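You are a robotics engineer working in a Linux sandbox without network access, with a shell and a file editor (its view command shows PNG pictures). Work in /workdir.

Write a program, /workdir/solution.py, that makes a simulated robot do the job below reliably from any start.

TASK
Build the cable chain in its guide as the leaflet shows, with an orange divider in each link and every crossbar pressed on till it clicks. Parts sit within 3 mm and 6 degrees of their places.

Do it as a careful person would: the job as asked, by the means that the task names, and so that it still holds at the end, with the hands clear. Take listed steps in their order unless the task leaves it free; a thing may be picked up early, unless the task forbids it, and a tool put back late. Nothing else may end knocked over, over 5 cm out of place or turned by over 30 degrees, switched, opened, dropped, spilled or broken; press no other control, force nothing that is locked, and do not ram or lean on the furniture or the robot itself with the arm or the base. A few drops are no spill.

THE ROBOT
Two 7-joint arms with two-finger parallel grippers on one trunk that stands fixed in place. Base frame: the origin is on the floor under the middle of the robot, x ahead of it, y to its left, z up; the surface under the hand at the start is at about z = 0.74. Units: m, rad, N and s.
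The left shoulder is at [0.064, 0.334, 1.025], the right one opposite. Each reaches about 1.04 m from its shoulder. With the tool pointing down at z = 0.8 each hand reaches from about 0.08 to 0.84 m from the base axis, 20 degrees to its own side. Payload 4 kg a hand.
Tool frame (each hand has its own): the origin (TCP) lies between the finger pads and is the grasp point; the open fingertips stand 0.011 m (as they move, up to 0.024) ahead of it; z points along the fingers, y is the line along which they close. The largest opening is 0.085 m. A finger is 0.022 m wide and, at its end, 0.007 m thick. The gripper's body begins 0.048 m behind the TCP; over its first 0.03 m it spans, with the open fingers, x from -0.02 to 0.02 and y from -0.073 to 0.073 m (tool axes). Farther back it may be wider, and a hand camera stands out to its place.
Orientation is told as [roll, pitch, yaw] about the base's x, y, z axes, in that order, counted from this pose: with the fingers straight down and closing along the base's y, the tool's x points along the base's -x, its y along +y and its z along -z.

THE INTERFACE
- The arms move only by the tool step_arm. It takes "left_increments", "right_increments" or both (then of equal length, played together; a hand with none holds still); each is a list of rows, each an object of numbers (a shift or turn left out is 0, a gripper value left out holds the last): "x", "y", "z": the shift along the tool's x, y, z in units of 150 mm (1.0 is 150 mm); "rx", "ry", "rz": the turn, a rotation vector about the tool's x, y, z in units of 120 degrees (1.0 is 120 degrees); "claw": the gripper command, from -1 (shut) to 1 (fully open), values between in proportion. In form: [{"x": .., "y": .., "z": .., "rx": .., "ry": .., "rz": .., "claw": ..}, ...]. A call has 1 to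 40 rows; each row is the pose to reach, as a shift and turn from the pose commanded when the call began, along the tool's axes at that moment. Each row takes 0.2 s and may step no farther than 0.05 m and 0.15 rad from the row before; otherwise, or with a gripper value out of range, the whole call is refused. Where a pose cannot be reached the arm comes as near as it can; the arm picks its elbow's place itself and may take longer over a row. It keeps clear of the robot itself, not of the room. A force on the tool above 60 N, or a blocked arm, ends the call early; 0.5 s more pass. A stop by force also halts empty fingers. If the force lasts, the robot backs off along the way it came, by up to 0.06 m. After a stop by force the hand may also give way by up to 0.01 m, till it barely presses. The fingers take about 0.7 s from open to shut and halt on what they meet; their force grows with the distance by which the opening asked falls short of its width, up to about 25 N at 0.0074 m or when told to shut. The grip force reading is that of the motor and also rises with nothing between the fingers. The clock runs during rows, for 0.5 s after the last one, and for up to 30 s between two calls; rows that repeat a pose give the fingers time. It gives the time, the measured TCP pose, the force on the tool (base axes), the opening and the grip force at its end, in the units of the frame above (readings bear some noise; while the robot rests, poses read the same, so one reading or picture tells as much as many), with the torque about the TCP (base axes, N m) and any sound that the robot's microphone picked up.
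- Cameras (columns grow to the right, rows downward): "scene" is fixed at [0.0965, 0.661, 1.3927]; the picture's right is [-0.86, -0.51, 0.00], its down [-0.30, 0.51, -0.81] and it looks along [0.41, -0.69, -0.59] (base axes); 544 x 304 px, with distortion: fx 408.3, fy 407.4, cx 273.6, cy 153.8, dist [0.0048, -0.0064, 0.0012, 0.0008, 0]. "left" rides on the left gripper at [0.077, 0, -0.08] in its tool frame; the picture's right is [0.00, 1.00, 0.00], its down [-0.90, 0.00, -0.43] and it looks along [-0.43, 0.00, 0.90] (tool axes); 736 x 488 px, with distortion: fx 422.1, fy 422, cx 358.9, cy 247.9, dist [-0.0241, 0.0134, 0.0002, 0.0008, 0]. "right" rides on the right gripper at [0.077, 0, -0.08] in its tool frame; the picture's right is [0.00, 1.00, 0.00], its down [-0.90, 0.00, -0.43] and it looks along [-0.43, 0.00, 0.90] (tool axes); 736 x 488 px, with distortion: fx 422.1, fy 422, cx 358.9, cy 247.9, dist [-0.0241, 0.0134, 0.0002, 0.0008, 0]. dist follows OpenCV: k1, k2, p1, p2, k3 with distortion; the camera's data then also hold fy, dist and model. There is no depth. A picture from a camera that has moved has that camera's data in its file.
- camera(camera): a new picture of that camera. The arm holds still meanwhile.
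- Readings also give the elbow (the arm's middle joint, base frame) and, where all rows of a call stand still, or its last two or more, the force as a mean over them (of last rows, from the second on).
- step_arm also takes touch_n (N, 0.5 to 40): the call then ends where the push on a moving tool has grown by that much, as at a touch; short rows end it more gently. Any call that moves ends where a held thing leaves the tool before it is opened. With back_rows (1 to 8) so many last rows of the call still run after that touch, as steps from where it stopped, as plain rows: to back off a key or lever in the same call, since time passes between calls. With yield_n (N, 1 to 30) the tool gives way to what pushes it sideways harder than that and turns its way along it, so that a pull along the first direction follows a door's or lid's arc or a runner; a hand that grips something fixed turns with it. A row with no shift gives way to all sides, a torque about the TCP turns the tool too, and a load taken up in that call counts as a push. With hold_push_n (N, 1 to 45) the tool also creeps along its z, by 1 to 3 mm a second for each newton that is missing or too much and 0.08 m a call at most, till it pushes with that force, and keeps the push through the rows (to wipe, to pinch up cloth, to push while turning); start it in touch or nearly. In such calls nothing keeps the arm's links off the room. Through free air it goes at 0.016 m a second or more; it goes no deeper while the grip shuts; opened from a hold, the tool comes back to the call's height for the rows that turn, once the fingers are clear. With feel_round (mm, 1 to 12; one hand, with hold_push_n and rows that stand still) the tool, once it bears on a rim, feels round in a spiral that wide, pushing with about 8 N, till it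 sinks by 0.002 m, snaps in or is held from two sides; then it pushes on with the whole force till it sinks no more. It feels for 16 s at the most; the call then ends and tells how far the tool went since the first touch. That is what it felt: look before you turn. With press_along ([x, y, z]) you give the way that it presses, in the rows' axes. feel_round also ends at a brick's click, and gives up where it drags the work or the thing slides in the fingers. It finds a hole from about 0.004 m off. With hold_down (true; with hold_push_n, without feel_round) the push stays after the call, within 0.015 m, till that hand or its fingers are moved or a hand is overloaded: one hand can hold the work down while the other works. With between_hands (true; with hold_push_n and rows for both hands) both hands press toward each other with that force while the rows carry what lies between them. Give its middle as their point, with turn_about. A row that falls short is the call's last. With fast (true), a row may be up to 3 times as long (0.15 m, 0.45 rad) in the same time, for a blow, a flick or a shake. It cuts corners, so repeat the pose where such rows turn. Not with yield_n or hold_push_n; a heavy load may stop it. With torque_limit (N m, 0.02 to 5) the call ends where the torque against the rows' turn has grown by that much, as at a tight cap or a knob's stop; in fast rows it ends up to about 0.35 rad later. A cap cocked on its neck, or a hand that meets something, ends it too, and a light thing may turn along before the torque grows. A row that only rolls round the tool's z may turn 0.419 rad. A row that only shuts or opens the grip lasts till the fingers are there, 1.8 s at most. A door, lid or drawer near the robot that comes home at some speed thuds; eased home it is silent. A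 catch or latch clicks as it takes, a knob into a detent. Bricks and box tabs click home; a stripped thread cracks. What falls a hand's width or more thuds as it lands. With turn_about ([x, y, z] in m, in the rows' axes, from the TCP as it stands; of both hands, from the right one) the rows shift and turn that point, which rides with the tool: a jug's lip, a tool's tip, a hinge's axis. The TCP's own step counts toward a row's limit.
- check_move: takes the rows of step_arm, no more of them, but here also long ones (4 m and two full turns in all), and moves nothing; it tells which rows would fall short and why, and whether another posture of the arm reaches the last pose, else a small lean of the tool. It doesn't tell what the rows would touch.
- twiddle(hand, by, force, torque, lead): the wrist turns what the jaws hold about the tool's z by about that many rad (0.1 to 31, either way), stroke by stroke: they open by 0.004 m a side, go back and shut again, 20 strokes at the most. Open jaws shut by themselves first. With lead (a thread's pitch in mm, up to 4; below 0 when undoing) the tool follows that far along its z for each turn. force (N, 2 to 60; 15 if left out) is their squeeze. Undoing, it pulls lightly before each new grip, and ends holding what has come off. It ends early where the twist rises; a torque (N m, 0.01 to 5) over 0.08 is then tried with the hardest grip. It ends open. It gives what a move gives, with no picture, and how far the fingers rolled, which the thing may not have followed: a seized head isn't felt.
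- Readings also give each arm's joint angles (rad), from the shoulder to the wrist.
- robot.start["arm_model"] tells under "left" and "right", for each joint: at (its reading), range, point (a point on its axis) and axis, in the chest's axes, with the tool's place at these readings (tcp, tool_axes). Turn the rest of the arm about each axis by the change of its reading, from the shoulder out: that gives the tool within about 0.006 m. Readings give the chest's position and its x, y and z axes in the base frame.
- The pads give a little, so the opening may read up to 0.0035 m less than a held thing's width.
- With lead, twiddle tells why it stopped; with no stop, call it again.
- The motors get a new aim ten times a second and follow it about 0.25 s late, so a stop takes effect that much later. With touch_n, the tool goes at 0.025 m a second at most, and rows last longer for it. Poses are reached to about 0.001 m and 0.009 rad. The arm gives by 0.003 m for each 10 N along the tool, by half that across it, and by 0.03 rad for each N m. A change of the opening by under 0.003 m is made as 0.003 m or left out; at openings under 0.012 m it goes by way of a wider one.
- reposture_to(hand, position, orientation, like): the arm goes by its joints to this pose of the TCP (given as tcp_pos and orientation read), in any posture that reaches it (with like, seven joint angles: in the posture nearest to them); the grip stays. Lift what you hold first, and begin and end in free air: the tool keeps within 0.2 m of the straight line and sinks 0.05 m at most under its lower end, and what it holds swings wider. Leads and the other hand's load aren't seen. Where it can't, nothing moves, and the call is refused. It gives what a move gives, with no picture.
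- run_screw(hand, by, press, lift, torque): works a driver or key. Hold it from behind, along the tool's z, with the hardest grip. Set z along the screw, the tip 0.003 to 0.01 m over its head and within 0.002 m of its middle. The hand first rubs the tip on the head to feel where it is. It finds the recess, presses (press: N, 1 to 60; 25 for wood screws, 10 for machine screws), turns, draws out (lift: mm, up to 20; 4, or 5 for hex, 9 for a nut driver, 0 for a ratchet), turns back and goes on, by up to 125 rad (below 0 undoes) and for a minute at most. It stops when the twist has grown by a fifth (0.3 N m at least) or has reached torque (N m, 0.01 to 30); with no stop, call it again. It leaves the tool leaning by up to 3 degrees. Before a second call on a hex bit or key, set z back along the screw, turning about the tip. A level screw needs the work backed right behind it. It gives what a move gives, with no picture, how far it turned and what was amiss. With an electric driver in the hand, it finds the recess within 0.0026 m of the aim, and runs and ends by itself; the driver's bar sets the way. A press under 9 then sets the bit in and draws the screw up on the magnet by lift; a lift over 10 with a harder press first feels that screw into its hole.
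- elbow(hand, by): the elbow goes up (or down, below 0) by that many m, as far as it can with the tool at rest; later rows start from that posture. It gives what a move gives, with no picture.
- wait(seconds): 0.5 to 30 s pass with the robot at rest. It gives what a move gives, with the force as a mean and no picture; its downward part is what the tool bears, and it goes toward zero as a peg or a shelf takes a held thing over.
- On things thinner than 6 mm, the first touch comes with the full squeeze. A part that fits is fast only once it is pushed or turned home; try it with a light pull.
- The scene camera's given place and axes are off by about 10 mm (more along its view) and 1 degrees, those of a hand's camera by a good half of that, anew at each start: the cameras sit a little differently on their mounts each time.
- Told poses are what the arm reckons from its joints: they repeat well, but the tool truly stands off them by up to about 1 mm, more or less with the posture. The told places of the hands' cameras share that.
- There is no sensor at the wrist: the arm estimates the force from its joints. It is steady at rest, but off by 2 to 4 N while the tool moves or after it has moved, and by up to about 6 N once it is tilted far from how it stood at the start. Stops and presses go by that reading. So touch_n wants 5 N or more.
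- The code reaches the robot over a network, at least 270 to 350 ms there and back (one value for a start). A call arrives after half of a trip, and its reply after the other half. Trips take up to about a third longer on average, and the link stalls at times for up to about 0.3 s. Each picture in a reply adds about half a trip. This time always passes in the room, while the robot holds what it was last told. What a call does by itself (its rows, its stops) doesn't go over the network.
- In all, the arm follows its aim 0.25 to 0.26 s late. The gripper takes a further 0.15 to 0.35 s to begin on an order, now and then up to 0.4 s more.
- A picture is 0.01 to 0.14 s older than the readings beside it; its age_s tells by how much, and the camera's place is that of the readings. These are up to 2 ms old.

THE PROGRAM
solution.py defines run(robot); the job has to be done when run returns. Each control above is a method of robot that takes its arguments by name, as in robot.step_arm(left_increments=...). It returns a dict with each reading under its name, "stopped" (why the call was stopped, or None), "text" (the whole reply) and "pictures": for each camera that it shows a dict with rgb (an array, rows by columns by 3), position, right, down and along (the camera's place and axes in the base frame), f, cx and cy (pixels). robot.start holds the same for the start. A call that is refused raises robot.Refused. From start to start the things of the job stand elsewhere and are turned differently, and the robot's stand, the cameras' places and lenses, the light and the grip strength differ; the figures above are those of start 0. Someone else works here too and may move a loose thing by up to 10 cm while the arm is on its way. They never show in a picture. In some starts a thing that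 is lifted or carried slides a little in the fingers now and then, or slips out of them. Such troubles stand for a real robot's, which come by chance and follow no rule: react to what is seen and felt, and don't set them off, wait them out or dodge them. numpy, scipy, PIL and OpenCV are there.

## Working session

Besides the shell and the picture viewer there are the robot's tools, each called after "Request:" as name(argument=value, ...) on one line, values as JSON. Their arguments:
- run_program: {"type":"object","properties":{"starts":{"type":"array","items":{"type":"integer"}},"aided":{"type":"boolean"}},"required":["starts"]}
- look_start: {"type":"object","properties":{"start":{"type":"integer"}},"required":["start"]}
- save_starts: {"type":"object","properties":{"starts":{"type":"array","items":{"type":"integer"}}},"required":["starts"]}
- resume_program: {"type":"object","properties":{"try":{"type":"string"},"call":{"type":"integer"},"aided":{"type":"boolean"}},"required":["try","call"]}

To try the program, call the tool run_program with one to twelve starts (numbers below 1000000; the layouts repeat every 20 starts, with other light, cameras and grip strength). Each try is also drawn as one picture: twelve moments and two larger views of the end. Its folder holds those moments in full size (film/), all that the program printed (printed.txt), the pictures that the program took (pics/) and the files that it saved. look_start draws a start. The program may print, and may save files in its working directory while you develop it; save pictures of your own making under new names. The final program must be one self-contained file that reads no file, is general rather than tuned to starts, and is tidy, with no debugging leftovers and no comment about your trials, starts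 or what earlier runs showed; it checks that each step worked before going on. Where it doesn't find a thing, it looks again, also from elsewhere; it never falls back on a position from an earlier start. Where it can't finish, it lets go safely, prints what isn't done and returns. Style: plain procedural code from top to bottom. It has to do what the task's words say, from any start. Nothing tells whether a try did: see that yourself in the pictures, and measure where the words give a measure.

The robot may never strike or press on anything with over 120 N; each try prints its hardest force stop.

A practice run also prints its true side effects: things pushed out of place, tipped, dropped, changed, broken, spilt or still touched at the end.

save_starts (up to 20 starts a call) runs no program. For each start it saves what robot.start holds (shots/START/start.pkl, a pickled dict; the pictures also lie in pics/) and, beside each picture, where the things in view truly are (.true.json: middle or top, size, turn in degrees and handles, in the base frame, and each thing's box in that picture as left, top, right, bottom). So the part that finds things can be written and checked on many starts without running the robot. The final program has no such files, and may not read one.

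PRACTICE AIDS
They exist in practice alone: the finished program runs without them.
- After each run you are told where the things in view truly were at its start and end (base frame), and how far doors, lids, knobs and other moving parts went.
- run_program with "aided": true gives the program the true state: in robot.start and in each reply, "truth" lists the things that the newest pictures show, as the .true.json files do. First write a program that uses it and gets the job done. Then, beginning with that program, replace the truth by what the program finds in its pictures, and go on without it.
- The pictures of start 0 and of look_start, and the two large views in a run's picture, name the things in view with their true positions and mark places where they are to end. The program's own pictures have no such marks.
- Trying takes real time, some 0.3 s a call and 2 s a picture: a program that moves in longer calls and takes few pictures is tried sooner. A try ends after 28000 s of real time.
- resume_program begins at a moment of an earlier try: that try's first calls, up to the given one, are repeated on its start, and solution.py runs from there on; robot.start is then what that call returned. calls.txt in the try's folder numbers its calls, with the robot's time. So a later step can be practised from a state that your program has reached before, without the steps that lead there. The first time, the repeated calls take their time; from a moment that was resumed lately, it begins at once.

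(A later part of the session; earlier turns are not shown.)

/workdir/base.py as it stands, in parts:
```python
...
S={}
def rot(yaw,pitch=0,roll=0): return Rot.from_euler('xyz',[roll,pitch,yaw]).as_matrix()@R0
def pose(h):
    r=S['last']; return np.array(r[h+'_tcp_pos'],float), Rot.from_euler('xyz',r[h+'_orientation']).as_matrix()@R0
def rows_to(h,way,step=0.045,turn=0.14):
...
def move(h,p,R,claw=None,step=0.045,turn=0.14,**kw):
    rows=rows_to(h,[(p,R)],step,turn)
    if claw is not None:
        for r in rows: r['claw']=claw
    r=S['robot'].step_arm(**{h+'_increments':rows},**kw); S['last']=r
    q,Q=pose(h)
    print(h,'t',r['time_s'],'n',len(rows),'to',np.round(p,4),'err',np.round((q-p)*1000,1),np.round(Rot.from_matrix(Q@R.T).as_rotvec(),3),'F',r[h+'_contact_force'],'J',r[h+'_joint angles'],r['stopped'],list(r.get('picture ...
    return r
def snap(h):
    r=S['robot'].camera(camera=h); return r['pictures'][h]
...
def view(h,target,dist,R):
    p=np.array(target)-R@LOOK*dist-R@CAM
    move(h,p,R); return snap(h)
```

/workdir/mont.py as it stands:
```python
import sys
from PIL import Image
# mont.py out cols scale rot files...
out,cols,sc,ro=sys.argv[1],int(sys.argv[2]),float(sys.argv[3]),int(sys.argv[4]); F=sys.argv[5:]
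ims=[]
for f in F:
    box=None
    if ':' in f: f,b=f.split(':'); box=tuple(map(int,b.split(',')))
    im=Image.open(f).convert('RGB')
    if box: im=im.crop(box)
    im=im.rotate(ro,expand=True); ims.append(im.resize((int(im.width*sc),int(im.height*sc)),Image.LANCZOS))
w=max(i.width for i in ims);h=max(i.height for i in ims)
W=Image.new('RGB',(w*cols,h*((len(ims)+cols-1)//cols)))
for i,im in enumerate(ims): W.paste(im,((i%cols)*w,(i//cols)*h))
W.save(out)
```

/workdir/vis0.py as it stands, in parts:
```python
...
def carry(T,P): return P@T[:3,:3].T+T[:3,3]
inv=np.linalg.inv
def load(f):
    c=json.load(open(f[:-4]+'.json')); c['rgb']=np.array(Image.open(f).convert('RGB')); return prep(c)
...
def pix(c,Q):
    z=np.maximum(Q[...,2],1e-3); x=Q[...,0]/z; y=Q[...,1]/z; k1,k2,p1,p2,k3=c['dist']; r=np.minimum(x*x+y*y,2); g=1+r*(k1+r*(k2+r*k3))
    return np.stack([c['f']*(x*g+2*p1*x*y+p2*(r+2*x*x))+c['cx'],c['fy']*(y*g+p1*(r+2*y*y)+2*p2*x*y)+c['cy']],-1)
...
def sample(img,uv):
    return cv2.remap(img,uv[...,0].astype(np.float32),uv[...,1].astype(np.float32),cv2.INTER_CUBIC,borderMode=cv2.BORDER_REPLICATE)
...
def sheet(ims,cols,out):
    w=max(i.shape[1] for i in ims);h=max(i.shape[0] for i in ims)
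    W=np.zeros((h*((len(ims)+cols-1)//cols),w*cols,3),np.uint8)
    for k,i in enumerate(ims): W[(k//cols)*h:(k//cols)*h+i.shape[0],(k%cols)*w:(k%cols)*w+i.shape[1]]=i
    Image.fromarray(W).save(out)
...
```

```bash
cd /workdir; head -88 runs/004_start0/printed.txt | cut -c1-150 | grep -v '^left t' | sed -n '1,32p;58,66p'; grep -- '-35' runs/004_start0/printed.txt | cut -c1-130; ls runs/004_start0/pics/*left.png; F=($(ls runs/004_start0/pics/*left.png)); python3 mont.py v/a.png 2 1.1 0 ${F[1]}:0,200,736,488 ${F[3]}:0,200,736,488 ${F[5]}:0,200,736,488 ${F[8]}:0,200,736,488; python3 -c "
from PIL import Image;import numpy as np
a=np.array(Image.open('v/a.png'));Image.fromarray((255*(a/255)**0.55).astype('uint8')).save('v/a.png')"
```

```text
[0.45   0.3003 0.8102]
grip 0.085 0.0851 0.1 7.8 [0.45, 0.3003, 0.8102]
grip 0.07 0.0704 0.2 9.7 [0.45, 0.3003, 0.8102]
grip 0.058 0.0584 0.2 11.6 [0.45, 0.3003, 0.8102]
grip 0.04 0.0405 0.0 13.6 [0.45, 0.3003, 0.8102]
grip 0.02 0.0205 0.0 15.5 [0.45, 0.3003, 0.8102]
grip 0.01 0.0103 0.1 17.7 [0.45, 0.3003, 0.8102]
grip 0.004 0.0044 0.1 19.7 [0.45, 0.3003, 0.8102]
grip 0.0 0.0 20.4 21.4 [0.45, 0.3003, 0.8102]
rel [0.3 0.  0. ] got [ 0.5 -1.   0.2] [0.4505 0.2993 0.8104] [-0.005, 0.002, 1.569] [1.0, 0.2, -0.4] 23.0 None
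rel [0.3 0.  0. ] got [ 1.   0.6 -0.1] [0.4515 0.2999 0.8103] [-0.005, 0.002, 1.569] [0.9, -0.1, 0.0] 24.0 None
rel [-0.3  0.   0. ] got [-0.1 -0.1  0. ] [0.4514 0.2998 0.8103] [-0.005, 0.002, 1.569] [0.8, -0.2, -0.1] 25.0 None
rel [-0.3  0.   0. ] got [-1.  -0.6 -0.2] [0.4504 0.2992 0.8101] [-0.005, 0.002, 1.569] [0.8, 0.0, -0.1] 26.1 None
rel [0.  0.3 0. ] got [-0.5  1.  -0.2] [0.4499 0.3002 0.8099] [-0.005, 0.002, 1.569] [1.1, 0.1, -0.3] 27.1 None
rel [0.  0.3 0. ] got [ 0.1 -0.1  0.1] [0.45   0.3001 0.81  ] [-0.005, 0.002, 1.569] [1.2, 0.0, -0.3] 28.1 None
rel [ 0.  -0.3  0. ] got [0. 0. 0.] [0.45   0.3001 0.81  ] [-0.005, 0.002, 1.569] [1.2, 0.1, -0.3] 29.2 None
rel [ 0. -1.  0.] got [ 0.6 -0.9 -1. ] [0.4506 0.2992 0.809 ] [-0.005, 0.002, 1.569] [1.2, 0.2, 0.5] 30.2 None
rel [1. 0. 0.] got [ 0.9 -0.1  1.1] [0.4515 0.2991 0.8101] [-0.005, 0.002, 1.569] [1.2, 0.7, 0.3] 31.4 None
rel [-1.  0.  0.] got [-1.3 -0.8 -0.3] [0.4502 0.2983 0.8098] [-0.005, 0.002, 1.569] [1.4, 0.5, 0.0] 32.4 None
rel [  0.   0. -10.] got [ 0.1  0.8 -9.9] [0.4503 0.2991 0.7999] [-0.005, 0.002, 1.569] [0.9, 0.1, 0.5] 33.4 None
rel [  0.   0. -10.] got [  0.5  -0.1 -10.7] [0.4508 0.299  0.7892] [-0.003, 0.002, 1.569] [0.9, 0.4, 0.9] 34.5 None
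rel [ 0.  0. 10.] got [-0.5  0.1 10.7] [0.4503 0.2991 0.7999] [-0.005, 0.002, 1.569] [0.4, -0.1, -0.6] 35.5 None
rel [0 0 0] got [-0.1  0.  -0.5] [0.4502 0.2991 0.7994] [-0.005, 0.002, 1.569] [0.5, -0.1, -0.6] 36.5 None
grip 0.0 0.0 20.2 37.5 [0.4502, 0.2991, 0.7994]
rel [  0.   0. -35.] got [  0.4   0.1 -12. ] [0.4502 0.2999 0.7632] [0.005, -0.002, 1.576] [1.1, 2.0, -0.1] 41.2 stopped in row 9 (left hand): the for
rel [0 0 0] got [-0.1 -0.1  0. ] [0.4501 0.2998 0.7632] [0.005, -0.002, 1.576] [1.0, 1.7, -0.4] 42.2 None
rel [0.  0.  0.5] got [0. 0. 0.] [0.4501 0.2998 0.7632] [0.005, -0.002, 1.576] [1.0, 1.7, -0.4] 43.3 None
rel [0.  0.  0.5] got [0.  0.1 1.2] [0.4501 0.2999 0.7644] [0.007, -0.002, 1.576] [0.8, 1.6, -1.0] 44.3 None
rel [0. 0. 1.] got [ 0.1 -0.1  1. ] [0.4502 0.2998 0.7654] [0.007, -0.002, 1.576] [0.5, 1.4, -1.5] 45.3 None
rel [0. 0. 1.] got [-0.1  0.1  1. ] [0.4501 0.2999 0.7664] [0.005, -0.001, 1.576] [0.2, 1.3, -1.5] 46.4 None
rel [ 0.  0. 20.] got [-0.5  0.1 19.7] [0.4496 0.3    0.7861] [0.005, -0.001, 1.576] [0.5, 1.1, -0.5] 47.4 None
grip 0.02 0.02 0.0 49.0 [0.4496, 0.3, 0.7861]
rel [0 0 0] got [0. 0. 0.] [0.4511 0.2998 0.7557] [0.002, 0.002, 1.569] [0.5, 1.1, 0.4] 88.9 None
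rel [0.  0.  0.5] got [0. 0. 0.] [0.4511 0.2998 0.7557] [0.002, 0.002, 1.569] [0.6, 1.1, 0.4] 89.9 None
rel [0.  0.  0.5] got [-0.9 -0.3  1. ] [0.4502 0.2995 0.7567] [0.002, 0.002, 1.569] [0.2, 1.0, -0.6] 91.0 None
rel [0. 0. 1.] got [ 0.2 -0.1  1. ] [0.4504 0.2994 0.7577] [0.002, 0.003, 1.569] [0.3, 0.5, -1.2] 92.1 None
rel [0. 0. 1.] got [0. 0. 1.] [0.4504 0.2994 0.7587] [0.002, 0.002, 1.569] [0.1, 0.5, -1.7] 93.1 None
rel [ 0.  0. 20.] got [ 0.1  1.  19.7] [0.4505 0.3004 0.7784] [0.002, 0.002, 1.567] [0.6, -0.6, -1.5] 94.2 None
grip 0.085 0.0849 0.0 95.7 [0.4505, 0.3005, 0.7783]
rel [  0.   0. -35.] got [  0.3  -0.7 -24.6] [0.45   0.2991 0.7504] [0.002, 0.002, 1.569] [0.4, 0.3, 0.4] 100.7 stopped in row 15 (left hand): the for
rel [0 0 0] got [0.1 0.  0. ] [0.4501 0.2991 0.7504] [0.002, 0.002, 1.569] [0.4, 0.3, 0.1] 101.7 None
rel [  0.   0. -35.] got [  0.4   0.1 -12. ] [0.4502 0.2999 0.7632] [0.005, -0.002, 1.576] [1.1, 2.0, -0.1] 41.2 stopped in row 9 
rel [  0.   0. -35.] got [ -0.4  -1.1 -11. ] [0.4506 0.2993 0.7635] [-0.004, 0.0, 1.567] [-0.2, 0.6, 0.1] 52.9 stopped in row 9 (l
rel [  0.   0. -35.] got [ -0.3   0.6 -12.5] [0.4498 0.3    0.7622] [-0.004, 0.0, 1.567] [1.2, 0.5, -1.2] 64.4 stopped in row 9 (l
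rel [  0.   0. -35.] got [  0.6   0.  -15.8] [0.4503 0.2999 0.7589] [-0.004, 0.0, 1.576] [0.6, -0.2, 1.1] 75.9 stopped in row 10 (
rel [  0.   0. -35.] got [  0.5   0.2 -19. ] [0.4511 0.2998 0.7557] [0.002, 0.002, 1.569] [0.3, 1.1, 0.8] 87.8 stopped in row 13 (
rel [  0.   0. -35.] got [  0.3  -0.7 -24.6] [0.45   0.2991 0.7504] [0.002, 0.002, 1.569] [0.4, 0.3, 0.4] 100.7 stopped in row 15 
runs/004_start0/pics/000_left.png
runs/004_start0/pics/006_left.png
runs/004_start0/pics/008_left.png
runs/004_start0/pics/010_left.png
runs/004_start0/pics/013_left.png
runs/004_start0/pics/015_left.png
runs/004_start0/pics/018_left.png
runs/004_start0/pics/020_left.png
runs/004_start0/pics/022_left.png
```

View /workdir/v/a.png

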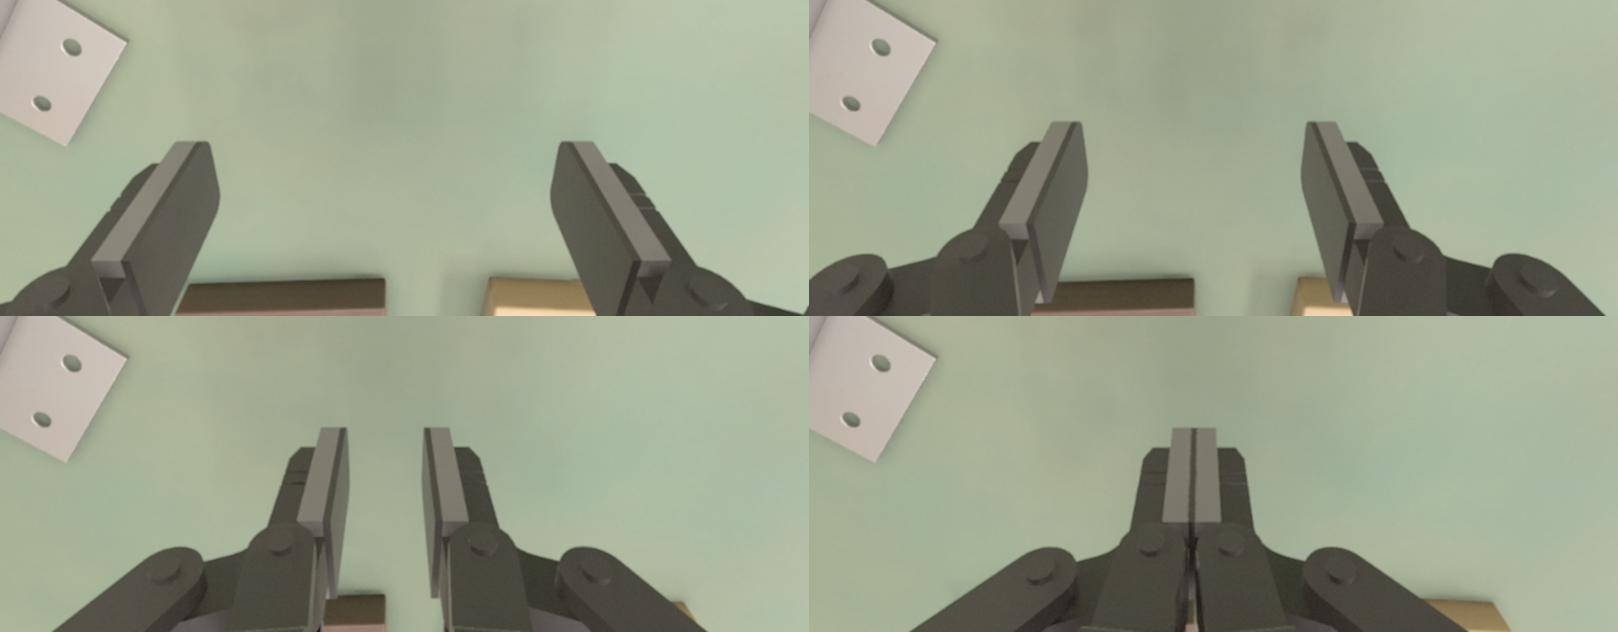

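```bash
cd /workdir; cat base.py > solution.py; cat >> solution.py <<'E'
def rel(h,d,n=1,still=0,**kw):
    v=rot(np.pi/2).T@np.array(d)/0.15
    rows=[dict(zip('xyz',map(float,v*(i+1)/n))) for i in range(n)]; rows+=[rows[-1]]*still
    r=S['robot'].step_arm(**{h+'_increments':rows},**kw); S['last']=r
    p,Q=pose(h); S['c']=S['c']+d
    J=np.array(r[h+'_joint angles'])
    print((S['c']*1000).round(1).tolist(),'err',((p-S['p']-S['c'])*1000).round(1).tolist(),((J-S['J'])*1000).round().astype(int).tolist())
    return r
def run(robot):
    S['robot']=robot; S['last']=robot.start
    h='left'
    move(h,[0.55,0.0,0.95],rot(np.pi/2))
    move(h,[0.55,0.0,0.85],rot(np.pi/2))
    S['p']=pose(h)[0]; S['c']=np.zeros(3); S['J']=np.array(S['last'][h+'_joint angles'])
    for k in range(16): rel(h,[2e-4,0,0])
    for k in range(16): rel(h,[-2e-4,0,0])
    for k in range(3): rel(h,[0,0,0],still=10)
    for k in range(3):
        rel(h,[0,0,0.01]); rel(h,[0,0,-0.01],n=5)
    for k in range(3):
        rel(h,[0.01,0,0.0]); rel(h,[-0.01,0,0.0],n=1,still=6)
    for k in range(10): rel(h,[0,0,-0.002])
E
```

```text
(no output)
```

Request:
run_program(starts=[0])

```text
start 0: the program ran to its end; ended at 76 s after 59 calls; force stops 0; side effects: none; picture: runs/005_start0/film.png
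truly, at the start (base frame, m): chain link middle [0.363, 0.195, 0.757], turned 132.0 degrees; divider middle [0.351, -0.282, 0.763], turned -88.0 degrees; chain link middle [0.363, 0.075, 0.757], turned 166.0 degrees; divider middle [0.393, -0.281, 0.763], turned -88.0 degrees; chain link middle [0.375, -0.011, 0.757], turned 175.0 degrees; divider middle [0.435, -0.28, 0.763], turned -88.0 degrees; chain link middle [0.336, -0.105, 0.757], turned 18.0 degrees; divider middle [0.477, -0.279, 0.763], turned -88.0 degrees; chain link middle [0.374, -0.2, 0.757], turned -179.0 degrees; divider middle [0.519, -0.278, 0.763], turned -88.0 degrees; end bracket middle [0.591, 0.291, 0.757], turned 142.0 degrees; crossbar middle [0.273, -0.245, 0.747], turned 1.0 degrees; crossbar middle [0.468, -0.383, 0.747], turned -87.0 degrees; crossbar middle [0.619, -0.299, 0.747], turned 36.0 degrees; crossbar middle [0.352, -0.397, 0.747], turned -161.0 degrees; crossbar middle [0.586, -0.372, 0.747], turned -111.0 degrees
truly, at the end (base frame, m): chain link middle [0.363, 0.195, 0.757], turned 132.0 degrees; divider middle [0.351, -0.282, 0.763], turned -88.0 degrees; chain link middle [0.363, 0.075, 0.757], turned 166.0 degrees; divider middle [0.393, -0.281, 0.763], turned -88.0 degrees; chain link middle [0.375, -0.011, 0.757], turned 175.0 degrees; divider middle [0.435, -0.28, 0.763], turned -88.0 degrees; chain link middle [0.336, -0.105, 0.757], turned 18.0 degrees; divider middle [0.477, -0.279, 0.763], turned -88.0 degrees; chain link middle [0.374, -0.2, 0.757], turned -179.0 degrees; divider middle [0.519, -0.278, 0.763], turned -88.0 degrees; end bracket middle [0.591, 0.291, 0.757], turned 142.0 degrees; crossbar middle [0.273, -0.245, 0.747], turned 1.0 degrees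; crossbar middle [0.468, -0.383, 0.747], turned -87.0 degrees; crossbar middle [0.619, -0.299, 0.747], turned 36.0 degrees; crossbar middle [0.352, -0.397, 0.747], turned -161.0 degrees; crossbar middle [0.586, -0.372, 0.747], turned -111.0 degrees
0] err [0.0, 0.6, 0.0] [-6, 3, 0, -9, 2, 4, 4]
[2.4, 0.0, 0.0] err [0.2, 0.6, 0.0] [-6, 3, 0, -9, 2, 4, 4]
[2.2, 0.0, 0.0] err [-0.6, -0.1, 0.0] [-4, 1, 0, -7, 2, 2, 2]
[2.0, 0.0, 0.0] err [-0.3, 0.0, -0.1] [-4, 1, 0, -7, 2, 2, 2]
[1.8, 0.0, 0.0] err [-0.1, 0.0, -0.1] [-4, 1, 0, -7, 2, 2, 2]
[1.6, 0.0, 0.0] err [0.1, 0.0, -0.1] [-4, 1, 0, -7, 2, 2, 2]
[1.4, 0.0, 0.0] err [0.3, 0.0, -0.1] [-4, 1, 0, -7, 2, 2, 2]
[1.2, 0.0, 0.0] err [0.5, 0.0, -0.1] [-4, 1, 0, -7, 2, 2, 2]
[1.0, 0.0, 0.0] err [-0.4, 0.3, 0.1] [-2, -2, 0, 0, 2, -1, 2]
[0.8, 0.0, 0.0] err [-0.2, 0.4, -0.1] [-2, -2, 0, 0, 2, -1, 2]
[0.6, 0.0, 0.0] err [0.0, 0.4, 0.0] [-2, -2, 0, 0, 2, -1, 2]
[0.4, 0.0, 0.0] err [0.2, 0.4, 0.0] [-2, -2, 0, 0, 2, -1, 2]
[0.2, 0.0, 0.0] err [0.4, 0.4, 0.0] [-2, -2, 0, 0, 2, -1, 2]
[0.0, 0.0, 0.0] err [0.6, 0.4, 0.0] [-2, -2, 0, 0, 2, -1, 2]
[0.0, 0.0, 0.0] err [-0.5, 0.0, 0.0] [0, -2, -2, 1, 2, -1, 0]
[0.0, 0.0, 0.0] err [-0.5, 0.0, 0.0] [0, -2, -2, 1, 2, -1, 0]
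[0.0, 0.0, 0.0] err [-0.5, 0.0, 0.0] [0, -2, -2, 1, 2, -1, 0]
[0.0, 0.0, 10.0] err [-0.3, 0.1, 0.0] [-2, -14, 0, -9, 7, 20, -3]
[0.0, 0.0, 0.0] err [-0.4, -0.1, 0.1] [-2, -2, -5, 0, 6, -1, -1]
[0.0, 0.0, 10.0] err [-0.7, 0.3, -0.2] [-2, -14, -5, -7, 11, 18, -5]
[0.0, 0.0, 0.0] err [-0.4, -0.3, 0.0] [-4, -2, -9, 1, 9, -3, -3]
[0.0, 0.0, 10.0] err [-0.4, 0.6, 0.0] [-6, -16, -9, -9, 14, 20, -7]
[0.0, 0.0, 0.0] err [-0.1, 0.1, 0.1] [-7, -4, -12, 0, 13, -1, -5]
[10.0, 0.0, 0.0] err [-0.1, 0.4, 0.2] [-23, 15, -16, -40, 13, 20, -1]
[0.0, 0.0, 0.0] err [-0.3, 0.3, 0.0] [-9, -4, -18, 1, 16, -5, -8]
[10.0, 0.0, 0.0] err [-0.5, 0.4, -0.1] [-23, 15, -19, -39, 16, 18, -3]
[0.0, 0.0, 0.0] err [-0.2, 0.2, -0.3] [0, -2, 2, 1, 0, -1, 2]
[10.0, 0.0, 0.0] err [-0.3, 0.4, 0.3] [-16, 15, -2, -39, 0, 21, 7]
[0.0, 0.0, 0.0] err [-0.3, 0.2, -0.3] [-2, -2, -4, 1, 4, -3, 0]
[0.0, 0.0, -2.0] err [-0.3, 0.0, -0.6] [-2, 1, -4, 3, 4, -7, 0]
[0.0, 0.0, -4.0] err [-0.5, 0.1, -0.6] [-2, 3, -5, 7, 2, -12, 0]
[0.0, 0.0, -6.0] err [-0.4, 0.2, -1.0] [-4, 7, -5, 7, 2, -15, 0]
[0.0, 0.0, -8.0] err [-0.1, -0.2, 0.4] [-4, 7, -7, 8, 2, -19, 0]
[0.0, 0.0, -10.0] err [-0.1, -0.3, -0.6] [-4, 10, -7, 10, 2, -24, 2]
[0.0, 0.0, -12.0] err [0.0, -0.3, 0.2] [-4, 12, -9, 12, 2, -28, 2]
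[0.0, 0.0, -14.0] err [-0.2, 0.3, -0.1] [-4, 15, -11, 15, 2, -33, 2]
[0.0, 0.0, -16.0] err [-0.3, 0.0, 0.1] [-6, 17, -11, 17, 0, -36, 2]
[0.0, 0.0, -18.0] err [-0.2, -0.1, -0.2] [-6, 19, -12, 19, 0, -42, 2]
[0.0, 0.0, -20.0] err [-0.3, 0.0, 0.1] [-6, 22, -12, 21, 0, -45, 4]
```

```bash
cd /workdir; cat > top.py <<'E'
from vis0 import *
def top(c,z=0.74,sc=0.003):
    x=np.arange(1.1,0.15,-sc); y=np.arange(0.45,-0.7,-sc)
    P=np.stack([*np.meshgrid(x,y,indexing='ij'),np.full((len(x),len(y)),z)],-1); Q=carry(inv(c['T']),P); uv=pix(c,Q)
    H,W=c['rgb'].shape[:2]; ok=(uv[...,0]>0)&(uv[...,0]<W-1)&(uv[...,1]>0)&(uv[...,1]<H-1)&(Q[...,2]>0)
    if W>600: ok&=~((uv[...,1]>320)&(abs(uv[...,0]-360)>130))
    return sample(c['rgb'],uv),ok
ims=[]
for s in range(20):
    im=0
    for h in ('scene','left','right'):
        a,ok=top(load(f'shots/{s}/pics/000_{h}.png')); im=np.where(ok[...,None],a,im).astype(np.uint8)
    for y in (-0.5,-0.6): cv2.line(im,(int((0.45-y)/0.003),0),(int((0.45-y)/0.003),400),(255,255,0),1)
    cv2.putText(im,str(s),(5,25),0,0.8,(255,0,0),2); ims.append(im)
sheet(ims,5,'v/a.png')
E
python3 top.py
```

```text
(no output)
```

View /workdir/v/a.png

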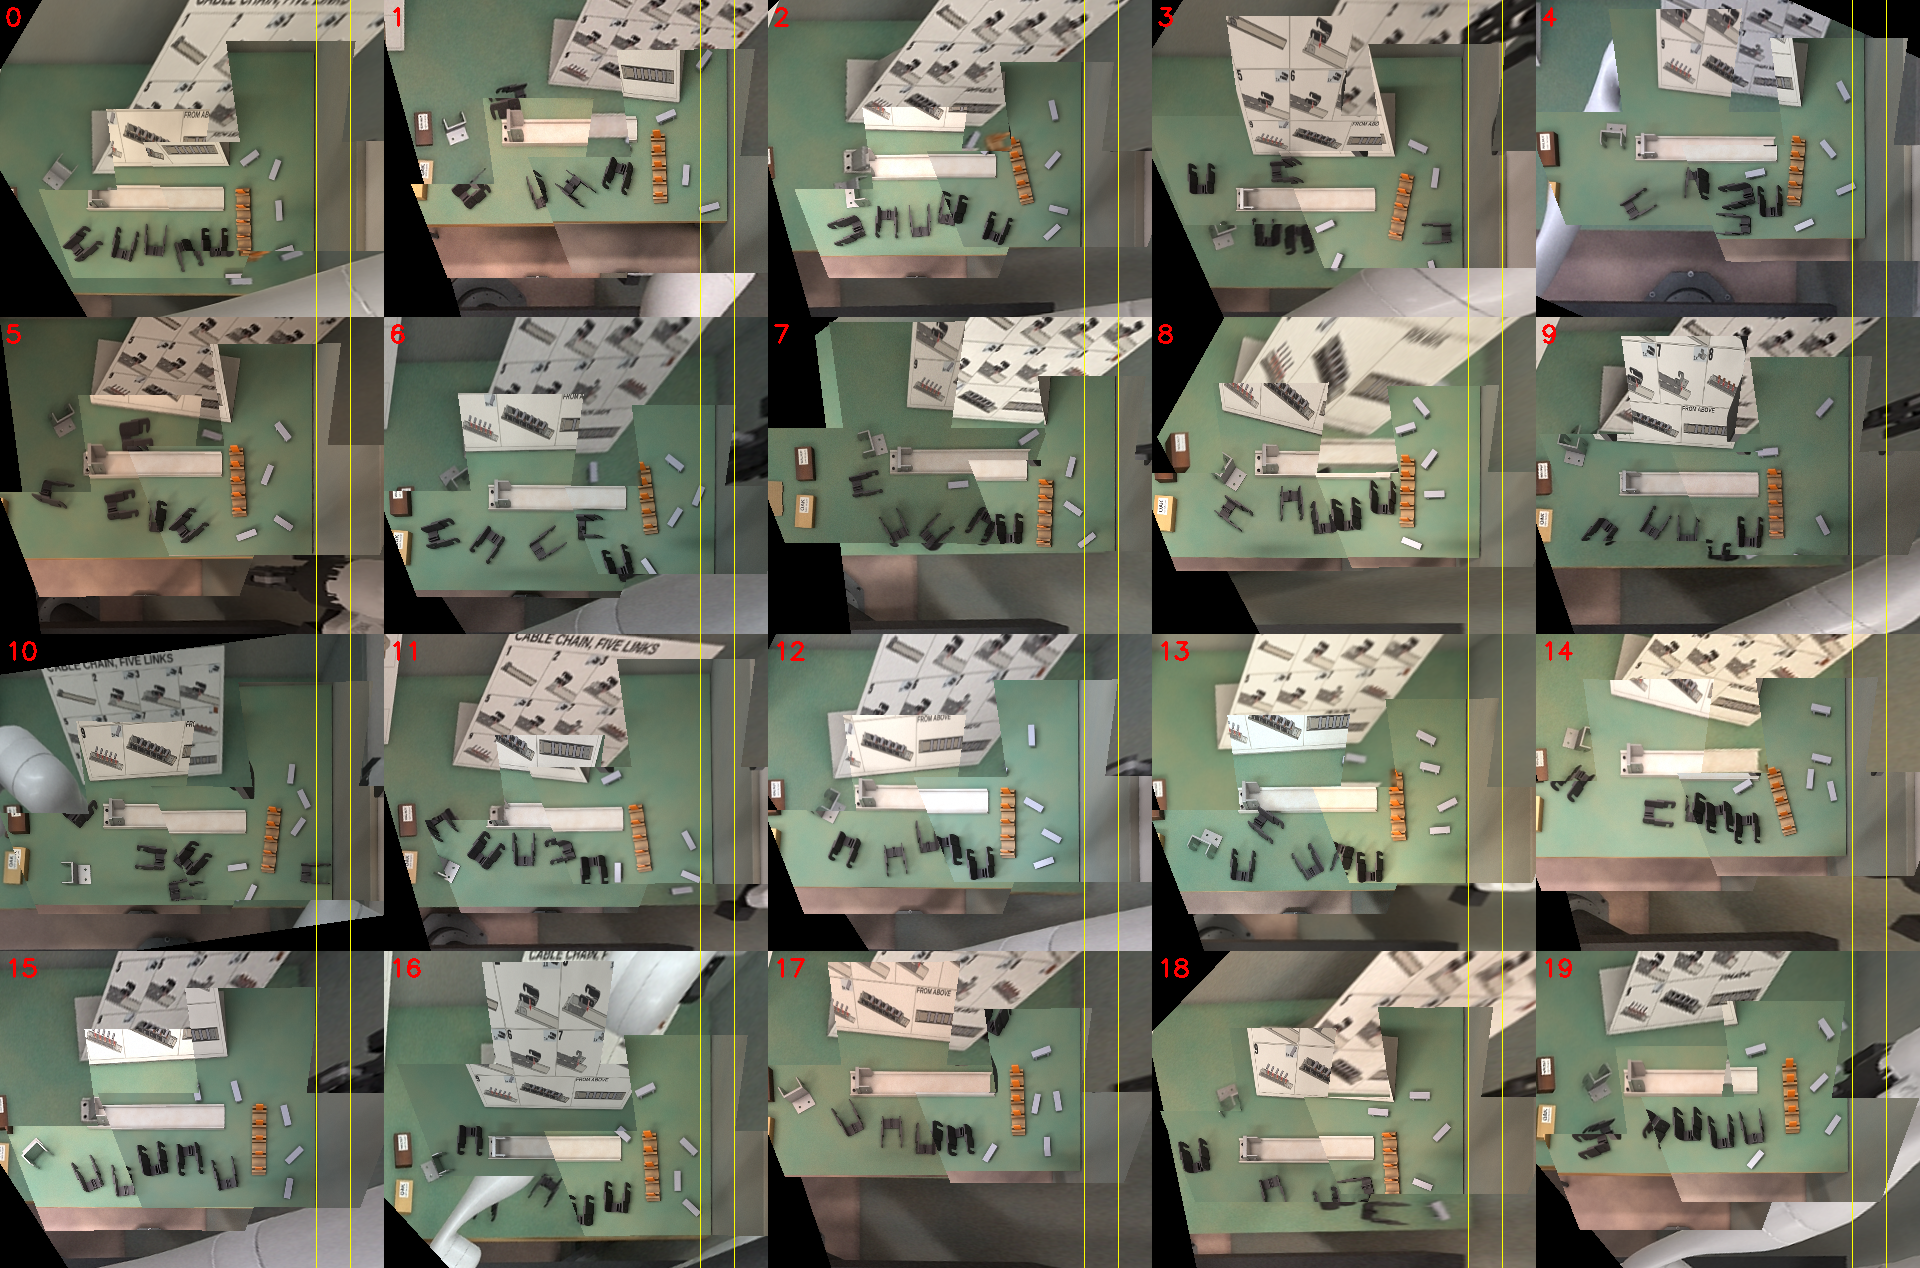

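```bash
cd /workdir; cat >> base.py <<'E'
def grip(h,w):
    r=S['robot'].step_arm(**{h+'_increments':[{'claw':w/0.085*2-1}]}); S['last']=r
    print('grip',w,r[h+'_opening'],r[h+'_grip_force'],r['time_s'],extra(r))
def extra(r): return {k:v for k,v in r.items() if not k.startswith(('left','right','chest')) and k not in('text','pictures','time_s','stopped','truth')}
def go(h,p,R,step=0.045,still=0,tag='',**kw):
    rows=rows_to(h,[(p,R)],step); rows+=[rows[-1]]*still
    r=S['robot'].step_arm(**{h+'_increments':rows},**kw); S['last']=r
    if tag: print(tag,r['time_s'],((pose(h)[0]-p)*1000).round(1),r[h+'_contact_force'],r[h+'_torque'],(r['stopped'] or '')[:60],extra(r))
    return r
def fine(h,p,R,tol=3e-4):
    p=np.array(p)
    for k in range(8):
        go(h,p,R); e=pose(h)[0]-p
        if np.abs(e[:2]).max()<tol: break
    print('fine',k,(e*1000).round(1))
def truth(name):
    r=S['robot'].camera(camera='scene')
    print([(t['centre'],t['yaw'],t['tilt']) for t in r['truth'] if t['name']==name and 0.47<t['centre'][0]<0.53 and t['centre'][1]>-0.2])
E
cat base.py > solution.py; cat >> solution.py <<'E'
def run(robot):
    S['robot']=robot; S['last']=robot.start
    h='left'; L=np.array([0.3623,0.1949,0.7406+0.034]); R=rot(2.3076)
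    move(h,L+[0,0,0.06],R,claw=0.7); snap(h)
    fine(h,L+[0,0,0.03],R); go(h,L+[0,0,0.002],R); grip(h,0); snap(h)
    go(h,L+[0,0,0.15],R); snap(h)
    # show it to the other camera
    move(h,[0.42,0.0,0.95],rot(np.pi)); move(h,[0.42,0.0,0.95],rot(np.pi*1.5))
    move('right',[0.42,-0.3,1.0],rot(np.pi/2))
    view('right',[0.42,0.0,1.0],0.33,rot(np.pi/2,-0.9))
    view('right',[0.42,0.0,0.94],0.2,rot(np.pi/2,-1.2))
    move(h,[0.42,0.0,0.95],rot(np.pi)); view('right',[0.42,0.0,1.02],0.33,rot(np.pi/2,-1.1))
    move(h,[0.42,0.0,0.95],rot(np.pi/2)); view('right',[0.42,0.0,0.94],0.19,rot(np.pi/2,-1.35))
    move('right',[0.42,-0.3,1.0],rot(np.pi/2))
    move(h,[0.42,0.0,0.95],rot(np.pi))
    R=rot(-1.5696); P=np.array([0.5026,0.1397-0.028,0.7406+0.003+0.036])
    move(h,P+[0,0,0.07],R); snap(h)
    for dx in (0,0.7,1.2,2,-0.7,-1.2,-2,0):
        p=P+[dx/1000,0,0]
        fine(h,p+[0,0,0.037],R)
        if dx==0: snap(h)
        go(h,p+[0,0,-0.003],R,step=0.002,tag='down %s'%dx,touch_n=10)
        go(h,pose(h)[0]*[1,1,0]+[0,0,p[2]+0.04],R,step=0.01,tag='up')
    go(h,p+[0,0,-0.003],R,step=0.002,tag='down',touch_n=10); snap(h)
    grip(h,0.068); go(h,p+[0,0,0.06],R); snap(h); truth('chain link')
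E
```

```text
(no output)
```

Request:
run_program(starts=[0], aided=true)

```text
start 0: the program ran to its end; ended at 117 s after 74 calls; force stops 0; side effects: none; picture: runs/006_start0/film.png
truly, at the start (base frame, m): chain link middle [0.363, 0.195, 0.757], turned 132.0 degrees; divider middle [0.351, -0.282, 0.763], turned -88.0 degrees; chain link middle [0.363, 0.075, 0.757], turned 166.0 degrees; divider middle [0.393, -0.281, 0.763], turned -88.0 degrees; chain link middle [0.375, -0.011, 0.757], turned 175.0 degrees; divider middle [0.435, -0.28, 0.763], turned -88.0 degrees; chain link middle [0.336, -0.105, 0.757], turned 18.0 degrees; divider middle [0.477, -0.279, 0.763], turned -88.0 degrees; chain link middle [0.374, -0.2, 0.757], turned -179.0 degrees; divider middle [0.519, -0.278, 0.763], turned -88.0 degrees; end bracket middle [0.591, 0.291, 0.757], turned 142.0 degrees; crossbar middle [0.273, -0.245, 0.747], turned 1.0 degrees; crossbar middle [0.468, -0.383, 0.747], turned -87.0 degrees; crossbar middle [0.619, -0.299, 0.747], turned 36.0 degrees; crossbar middle [0.352, -0.397, 0.747], turned -161.0 degrees; crossbar middle [0.586, -0.372, 0.747], turned -111.0 degrees
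truly, at the end (base frame, m): chain link middle [0.503, 0.112, 0.761], turned -90.0 degrees; divider middle [0.351, -0.282, 0.763], turned -88.0 degrees; chain link middle [0.363, 0.075, 0.757], turned 166.0 degrees; divider middle [0.393, -0.281, 0.763], turned -88.0 degrees; chain link middle [0.375, -0.011, 0.757], turned 175.0 degrees; divider middle [0.435, -0.28, 0.763], turned -88.0 degrees; chain link middle [0.336, -0.105, 0.757], turned 18.0 degrees; divider middle [0.477, -0.279, 0.763], turned -88.0 degrees; chain link middle [0.374, -0.2, 0.757], turned -179.0 degrees; divider middle [0.519, -0.278, 0.763], turned -88.0 degrees; end bracket middle [0.591, 0.291, 0.757], turned 142.0 degrees; crossbar middle [0.273, -0.245, 0.747], turned 1.0 degrees; crossbar middle [0.468, -0.383, 0.747], turned -87.0 degrees; crossbar middle [0.619, -0.299, 0.747], turned 36.0 degrees; crossbar middle [0.352, -0.397, 0.747], turned -161.0 degrees; crossbar middle [0.586, -0.372, 0.747], turned -111.0 degrees
 0.0]  {'stops so far': 1}
fine 0 [ 0.3 -0.2  0.4]
down 1.2 74.9 [ 0.6 -0.4 38. ] [0.0, 0.4, 0.5] [0.01, -0.11, 0.19] stopped in row 6 (left hand): the force on the tool changed  {'stops so far': 1, 'stopped in row 6 (left hand)': "the force on the tool changed by as much as was asked; the commanded pose now lies on the row's line, as far along as the tool got"}
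up 75.9 [-0.6  0.2 -0.5] [1.4, 0.0, -0.5] [0.0, 0.1, 0.06]  {'stops so far': 1}
fine 0 [ 0.   0.2 -0.4]
down 2 78.9 [-0.2 -0.3 37.7] [1.2, 1.5, 0.3] [-0.21, 0.09, 0.13] stopped in row 5 (left hand): the force on the tool changed  {'stops so far': 1, 'stopped in row 5 (left hand)': "the force on the tool changed by as much as was asked; the commanded pose now lies on the row's line, as far along as the tool got"}
up 79.9 [ 0.1  0.4 -0.8] [0.4, 2.3, -1.0] [-0.38, -0.03, 0.01]  {'stops so far': 1}
fine 0 [ 0.1 -0.1  0.9]
down -0.7 86.0 [0.4 0.1 4.3] [0.7, 2.2, 8.0] [-0.33, 0.24, 0.09]  {'stops so far': 1}
up 87.7 [-0.4 -0.5 -4. ] [-0.2, 1.2, -0.8] [-0.19, -0.1, -0.04]  {'stops so far': 1}
fine 2 [ 0.3 -0.3  0.3]
down -1.2 92.8 [ 0.7  0.  38.1] [-0.9, 1.1, 0.3] [-0.23, -0.27, 0.09] stopped in row 5 (left hand): the force on the tool changed  {'stops so far': 1, 'stopped in row 5 (left hand)': "the force on the tool changed by as much as was asked; the commanded pose now lies on the row's line, as far along as the tool got"}
up 93.8 [-0.3  0.6 -0. ] [-0.3, 0.0, -0.5] [-0.08, -0.16, -0.09]  {'stops so far': 1}
fine 0 [ 0.3  0.1 -0. ]
down -2 96.7 [ 0.7  0.  37.7] [0.3, 0.8, -0.2] [-0.05, -0.12, -0.03] stopped in row 5 (left hand): the force on the tool changed  {'stops so far': 1, 'stopped in row 5 (left hand)': "the force on the tool changed by as much as was asked; the commanded pose now lies on the row's line, as far along as the tool got"}
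up 97.8 [-0.7 -0.2 -0.7] [0.3, 0.2, -1.5] [-0.1, -0.13, -0.16]  {'stops so far': 1}
fine 1 [ 0.3  0.2 -0. ]
down 0 105.6 [0.2 0.  4.1] [-1.5, -0.7, 1.0] [0.19, -0.3, 0.06] stopped in row 21 (left hand): the force on the tool changed {'stops so far': 1, 'stopped in row 21 (left hand)': "the force on the tool changed by as much as was asked; the commanded pose now lies on the row's line, as far along as the tool got"}
up 107.2 [-0.4  0.2  0.5] [0.7, -0.4, 0.5] [0.13, -0.11, -0.13]  {'stops so far': 1}
down 112.5 [0.4 0.  4. ] [-2.7, 0.9, 7.2] [-0.11, -0.23, 0.04]  {'stops so far': 1}
grip 0.068 0.0683 0.1 114.8 {'stops so far': 1}
[([0.503, 0.112, 0.761], -90.0, 0)]
```

```bash
cd /workdir; cut -c1-200 runs/006_start0/printed.txt | head -32; F=($(ls runs/006_start0/pics/*.png | tail -n +4)); echo ${F[@]##*/}; python3 mont.py v/a.png 3 0.85 180 ${F[1]} ${F[3]} ${F[4]} ${F[5]} ${F[6]} ${F[7]} ${F[8]} ${F[9]} ${F[10]}
```

```text
left t 4.1 n 17 to [0.3623 0.1949 0.8346] err [-0.8  1.  -0.2] [-0.001  0.004 -0.001] F [1.0, -0.2, -0.9] J [0.771, 0.426, 0.468, 2.197, -0.346, 0.59, 0.785] None []
fine 7 [ 0.7  0.3 -0.1]
grip 0 0.058 24.7 16.0 {}
left t 20.9 n 6 to [0.42 0.   0.95] err [ 1.  -0.6 -0.9] [0.007 0.    0.002] F [2.0, 0.4, -1.2] J [1.164, 0.569, 0.682, 1.513, -0.368, 1.196, -0.422] None []
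left t 24.1 n 12 to [0.42 0.   0.95] err [-0.4  0.   0. ] [-0.005  0.002 -0.002] F [-0.5, 0.1, 0.3] J [1.36, 0.688, 1.087, 1.532, -0.627, 1.304, -1.766] None []
right t 27.3 n 12 to [ 0.42 -0.3   1.  ] err [-0.3  0.5  0.3] [-0.     0.004  0.005] F [0.8, -2.3, 1.4] J [0.7, 0.206, 0.75, 1.833, -0.152, 1.164, -1.466] None []
right t 29.5 n 7 to [ 0.42   -0.2111  1.0846] err [ 0.4 -1.1  0.4] [ 0.001 -0.002 -0.006] F [1.4, -2.4, 1.0] J [0.239, 0.295, 0.74, 1.852, -0.942, 1.656, -0.833] None []
right t 31.7 n 4 to [ 0.42   -0.097   0.9681] err [-0.1  0.6 -0.4] [-0.004  0.001  0.003] F [2.5, -2.3, -0.2] J [0.234, 0.656, 0.539, 2.142, -1.365, 1.592, -0.342] None []
left t 35.4 n 12 to [0.42 0.   0.95] err [1.  0.6 0.7] [-0.004 -0.     0.004] F [1.0, -0.2, -1.3] J [1.168, 0.564, 0.696, 1.524, -0.38, 1.192, -0.408] None []
right t 37.1 n 4 to [ 0.42   -0.2237  1.061 ] err [ -3.9  43.9 -27.3] [0.04  0.005 0.008] F [3.5, 0.0, 0.5] J [0.105, 0.496, 0.63, 2.019, -1.124, 1.71, -0.513] stopped in row 4 (right hand): the arm w
left t 40.8 n 12 to [0.42 0.   0.95] err [ 0.4  0.6 -0.5] [ 0.    -0.002  0.   ] F [1.5, 1.0, 0.0] J [0.922, 0.51, 0.284, 1.513, -0.15, 1.14, 0.962] None []
right t 42.3 n 3 to [ 0.42   -0.0904  0.9555] err [ 0.7 -1.  -1.5] [-0.003 -0.002 -0.007] F [3.4, -2.1, -0.4] J [0.129, 0.799, 0.428, 2.155, -1.424, 1.682, -0.18] None []
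right t 45.6 n 10 to [ 0.42 -0.3   1.  ] err [ 0.3 -0.1  0.5] [ 0.005  0.001 -0.002] F [-0.3, -0.1, 0.7] J [0.822, 0.23, 0.92, 1.836, -0.204, 1.173, -1.407] None []
left t 48.9 n 12 to [0.42 0.   0.95] err [-0.2 -0.7  0.6] [ 0.004  0.007 -0.004] F [0.9, 0.6, -1.7] J [1.161, 0.567, 0.682, 1.513, -0.374, 1.203, -0.414] None []
left t 52.1 n 12 to [0.5026 0.1117 0.8496] err [ 0.1  0.6 -0.8] [-0.007 -0.005 -0.003] F [0.1, 1.1, -1.4] J [1.026, 0.819, 0.984, 1.66, -0.764, 1.084, -1.379] None []
fine 0 [ 0.3 -0.3  0.2]
down 0 59.2 [0.6 0.4 4.3] [-1.0, 3.2, 6.7] [-0.32, -0.01, 0.11]  {'stops so far': 1}
up 60.8 [-0.9 -1.1 -3.3] [0.4, 0.5, -0.8] [-0.1, -0.18, -0.03]  {'stops so far': 1}
fine 7 [-0.4  0.  -0.1]
down 0.7 70.9 [ 0.3 -0.3 37.9] [-0.2, 0.2, 0.2] [0.14, -0.18, 0.04] stopped in row 5 (left hand): the force on the tool changed  {'stops so far': 1, 'stopped in row 5 (left hand)': "the force on the t
up 71.9 [-1.   0.6 -0.5] [-0.2, -0.4, -0.3] [0.15, -0.17, 0.0]  {'stops so far': 1}
fine 0 [ 0.3 -0.2  0.4]
down 1.2 74.9 [ 0.6 -0.4 38. ] [0.0, 0.4, 0.5] [0.01, -0.11, 0.19] stopped in row 6 (left hand): the force on the tool changed  {'stops so far': 1, 'stopped in row 6 (left hand)': "the force on the to
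up 75.9 [-0.6  0.2 -0.5] [1.4, 0.0, -0.5] [0.0, 0.1, 0.06]  {'stops so far': 1}
fine 0 [ 0.   0.2 -0.4]
down 2 78.9 [-0.2 -0.3 37.7] [1.2, 1.5, 0.3] [-0.21, 0.09, 0.13] stopped in row 5 (left hand): the force on the tool changed  {'stops so far': 1, 'stopped in row 5 (left hand)': "the force on the tool
up 79.9 [ 0.1  0.4 -0.8] [0.4, 2.3, -1.0] [-0.38, -0.03, 0.01]  {'stops so far': 1}
fine 0 [ 0.1 -0.1  0.9]
down -0.7 86.0 [0.4 0.1 4.3] [0.7, 2.2, 8.0] [-0.33, 0.24, 0.09]  {'stops so far': 1}
up 87.7 [-0.4 -0.5 -4. ] [-0.2, 1.2, -0.8] [-0.19, -0.1, -0.04]  {'stops so far': 1}
fine 2 [ 0.3 -0.3  0.3]
down -1.2 92.8 [ 0.7  0.  38.1] [-0.9, 1.1, 0.3] [-0.23, -0.27, 0.09] stopped in row 5 (left hand): the force on the tool changed  {'stops so far': 1, 'stopped in row 5 (left hand)': "the force on the
002_left.png 016_left.png 018_left.png 025_right.png 027_right.png 031_right.png 035_right.png 040_left.png 042_left.png 083_left.png 089_left.png 092_left.png 093_scene.png
```

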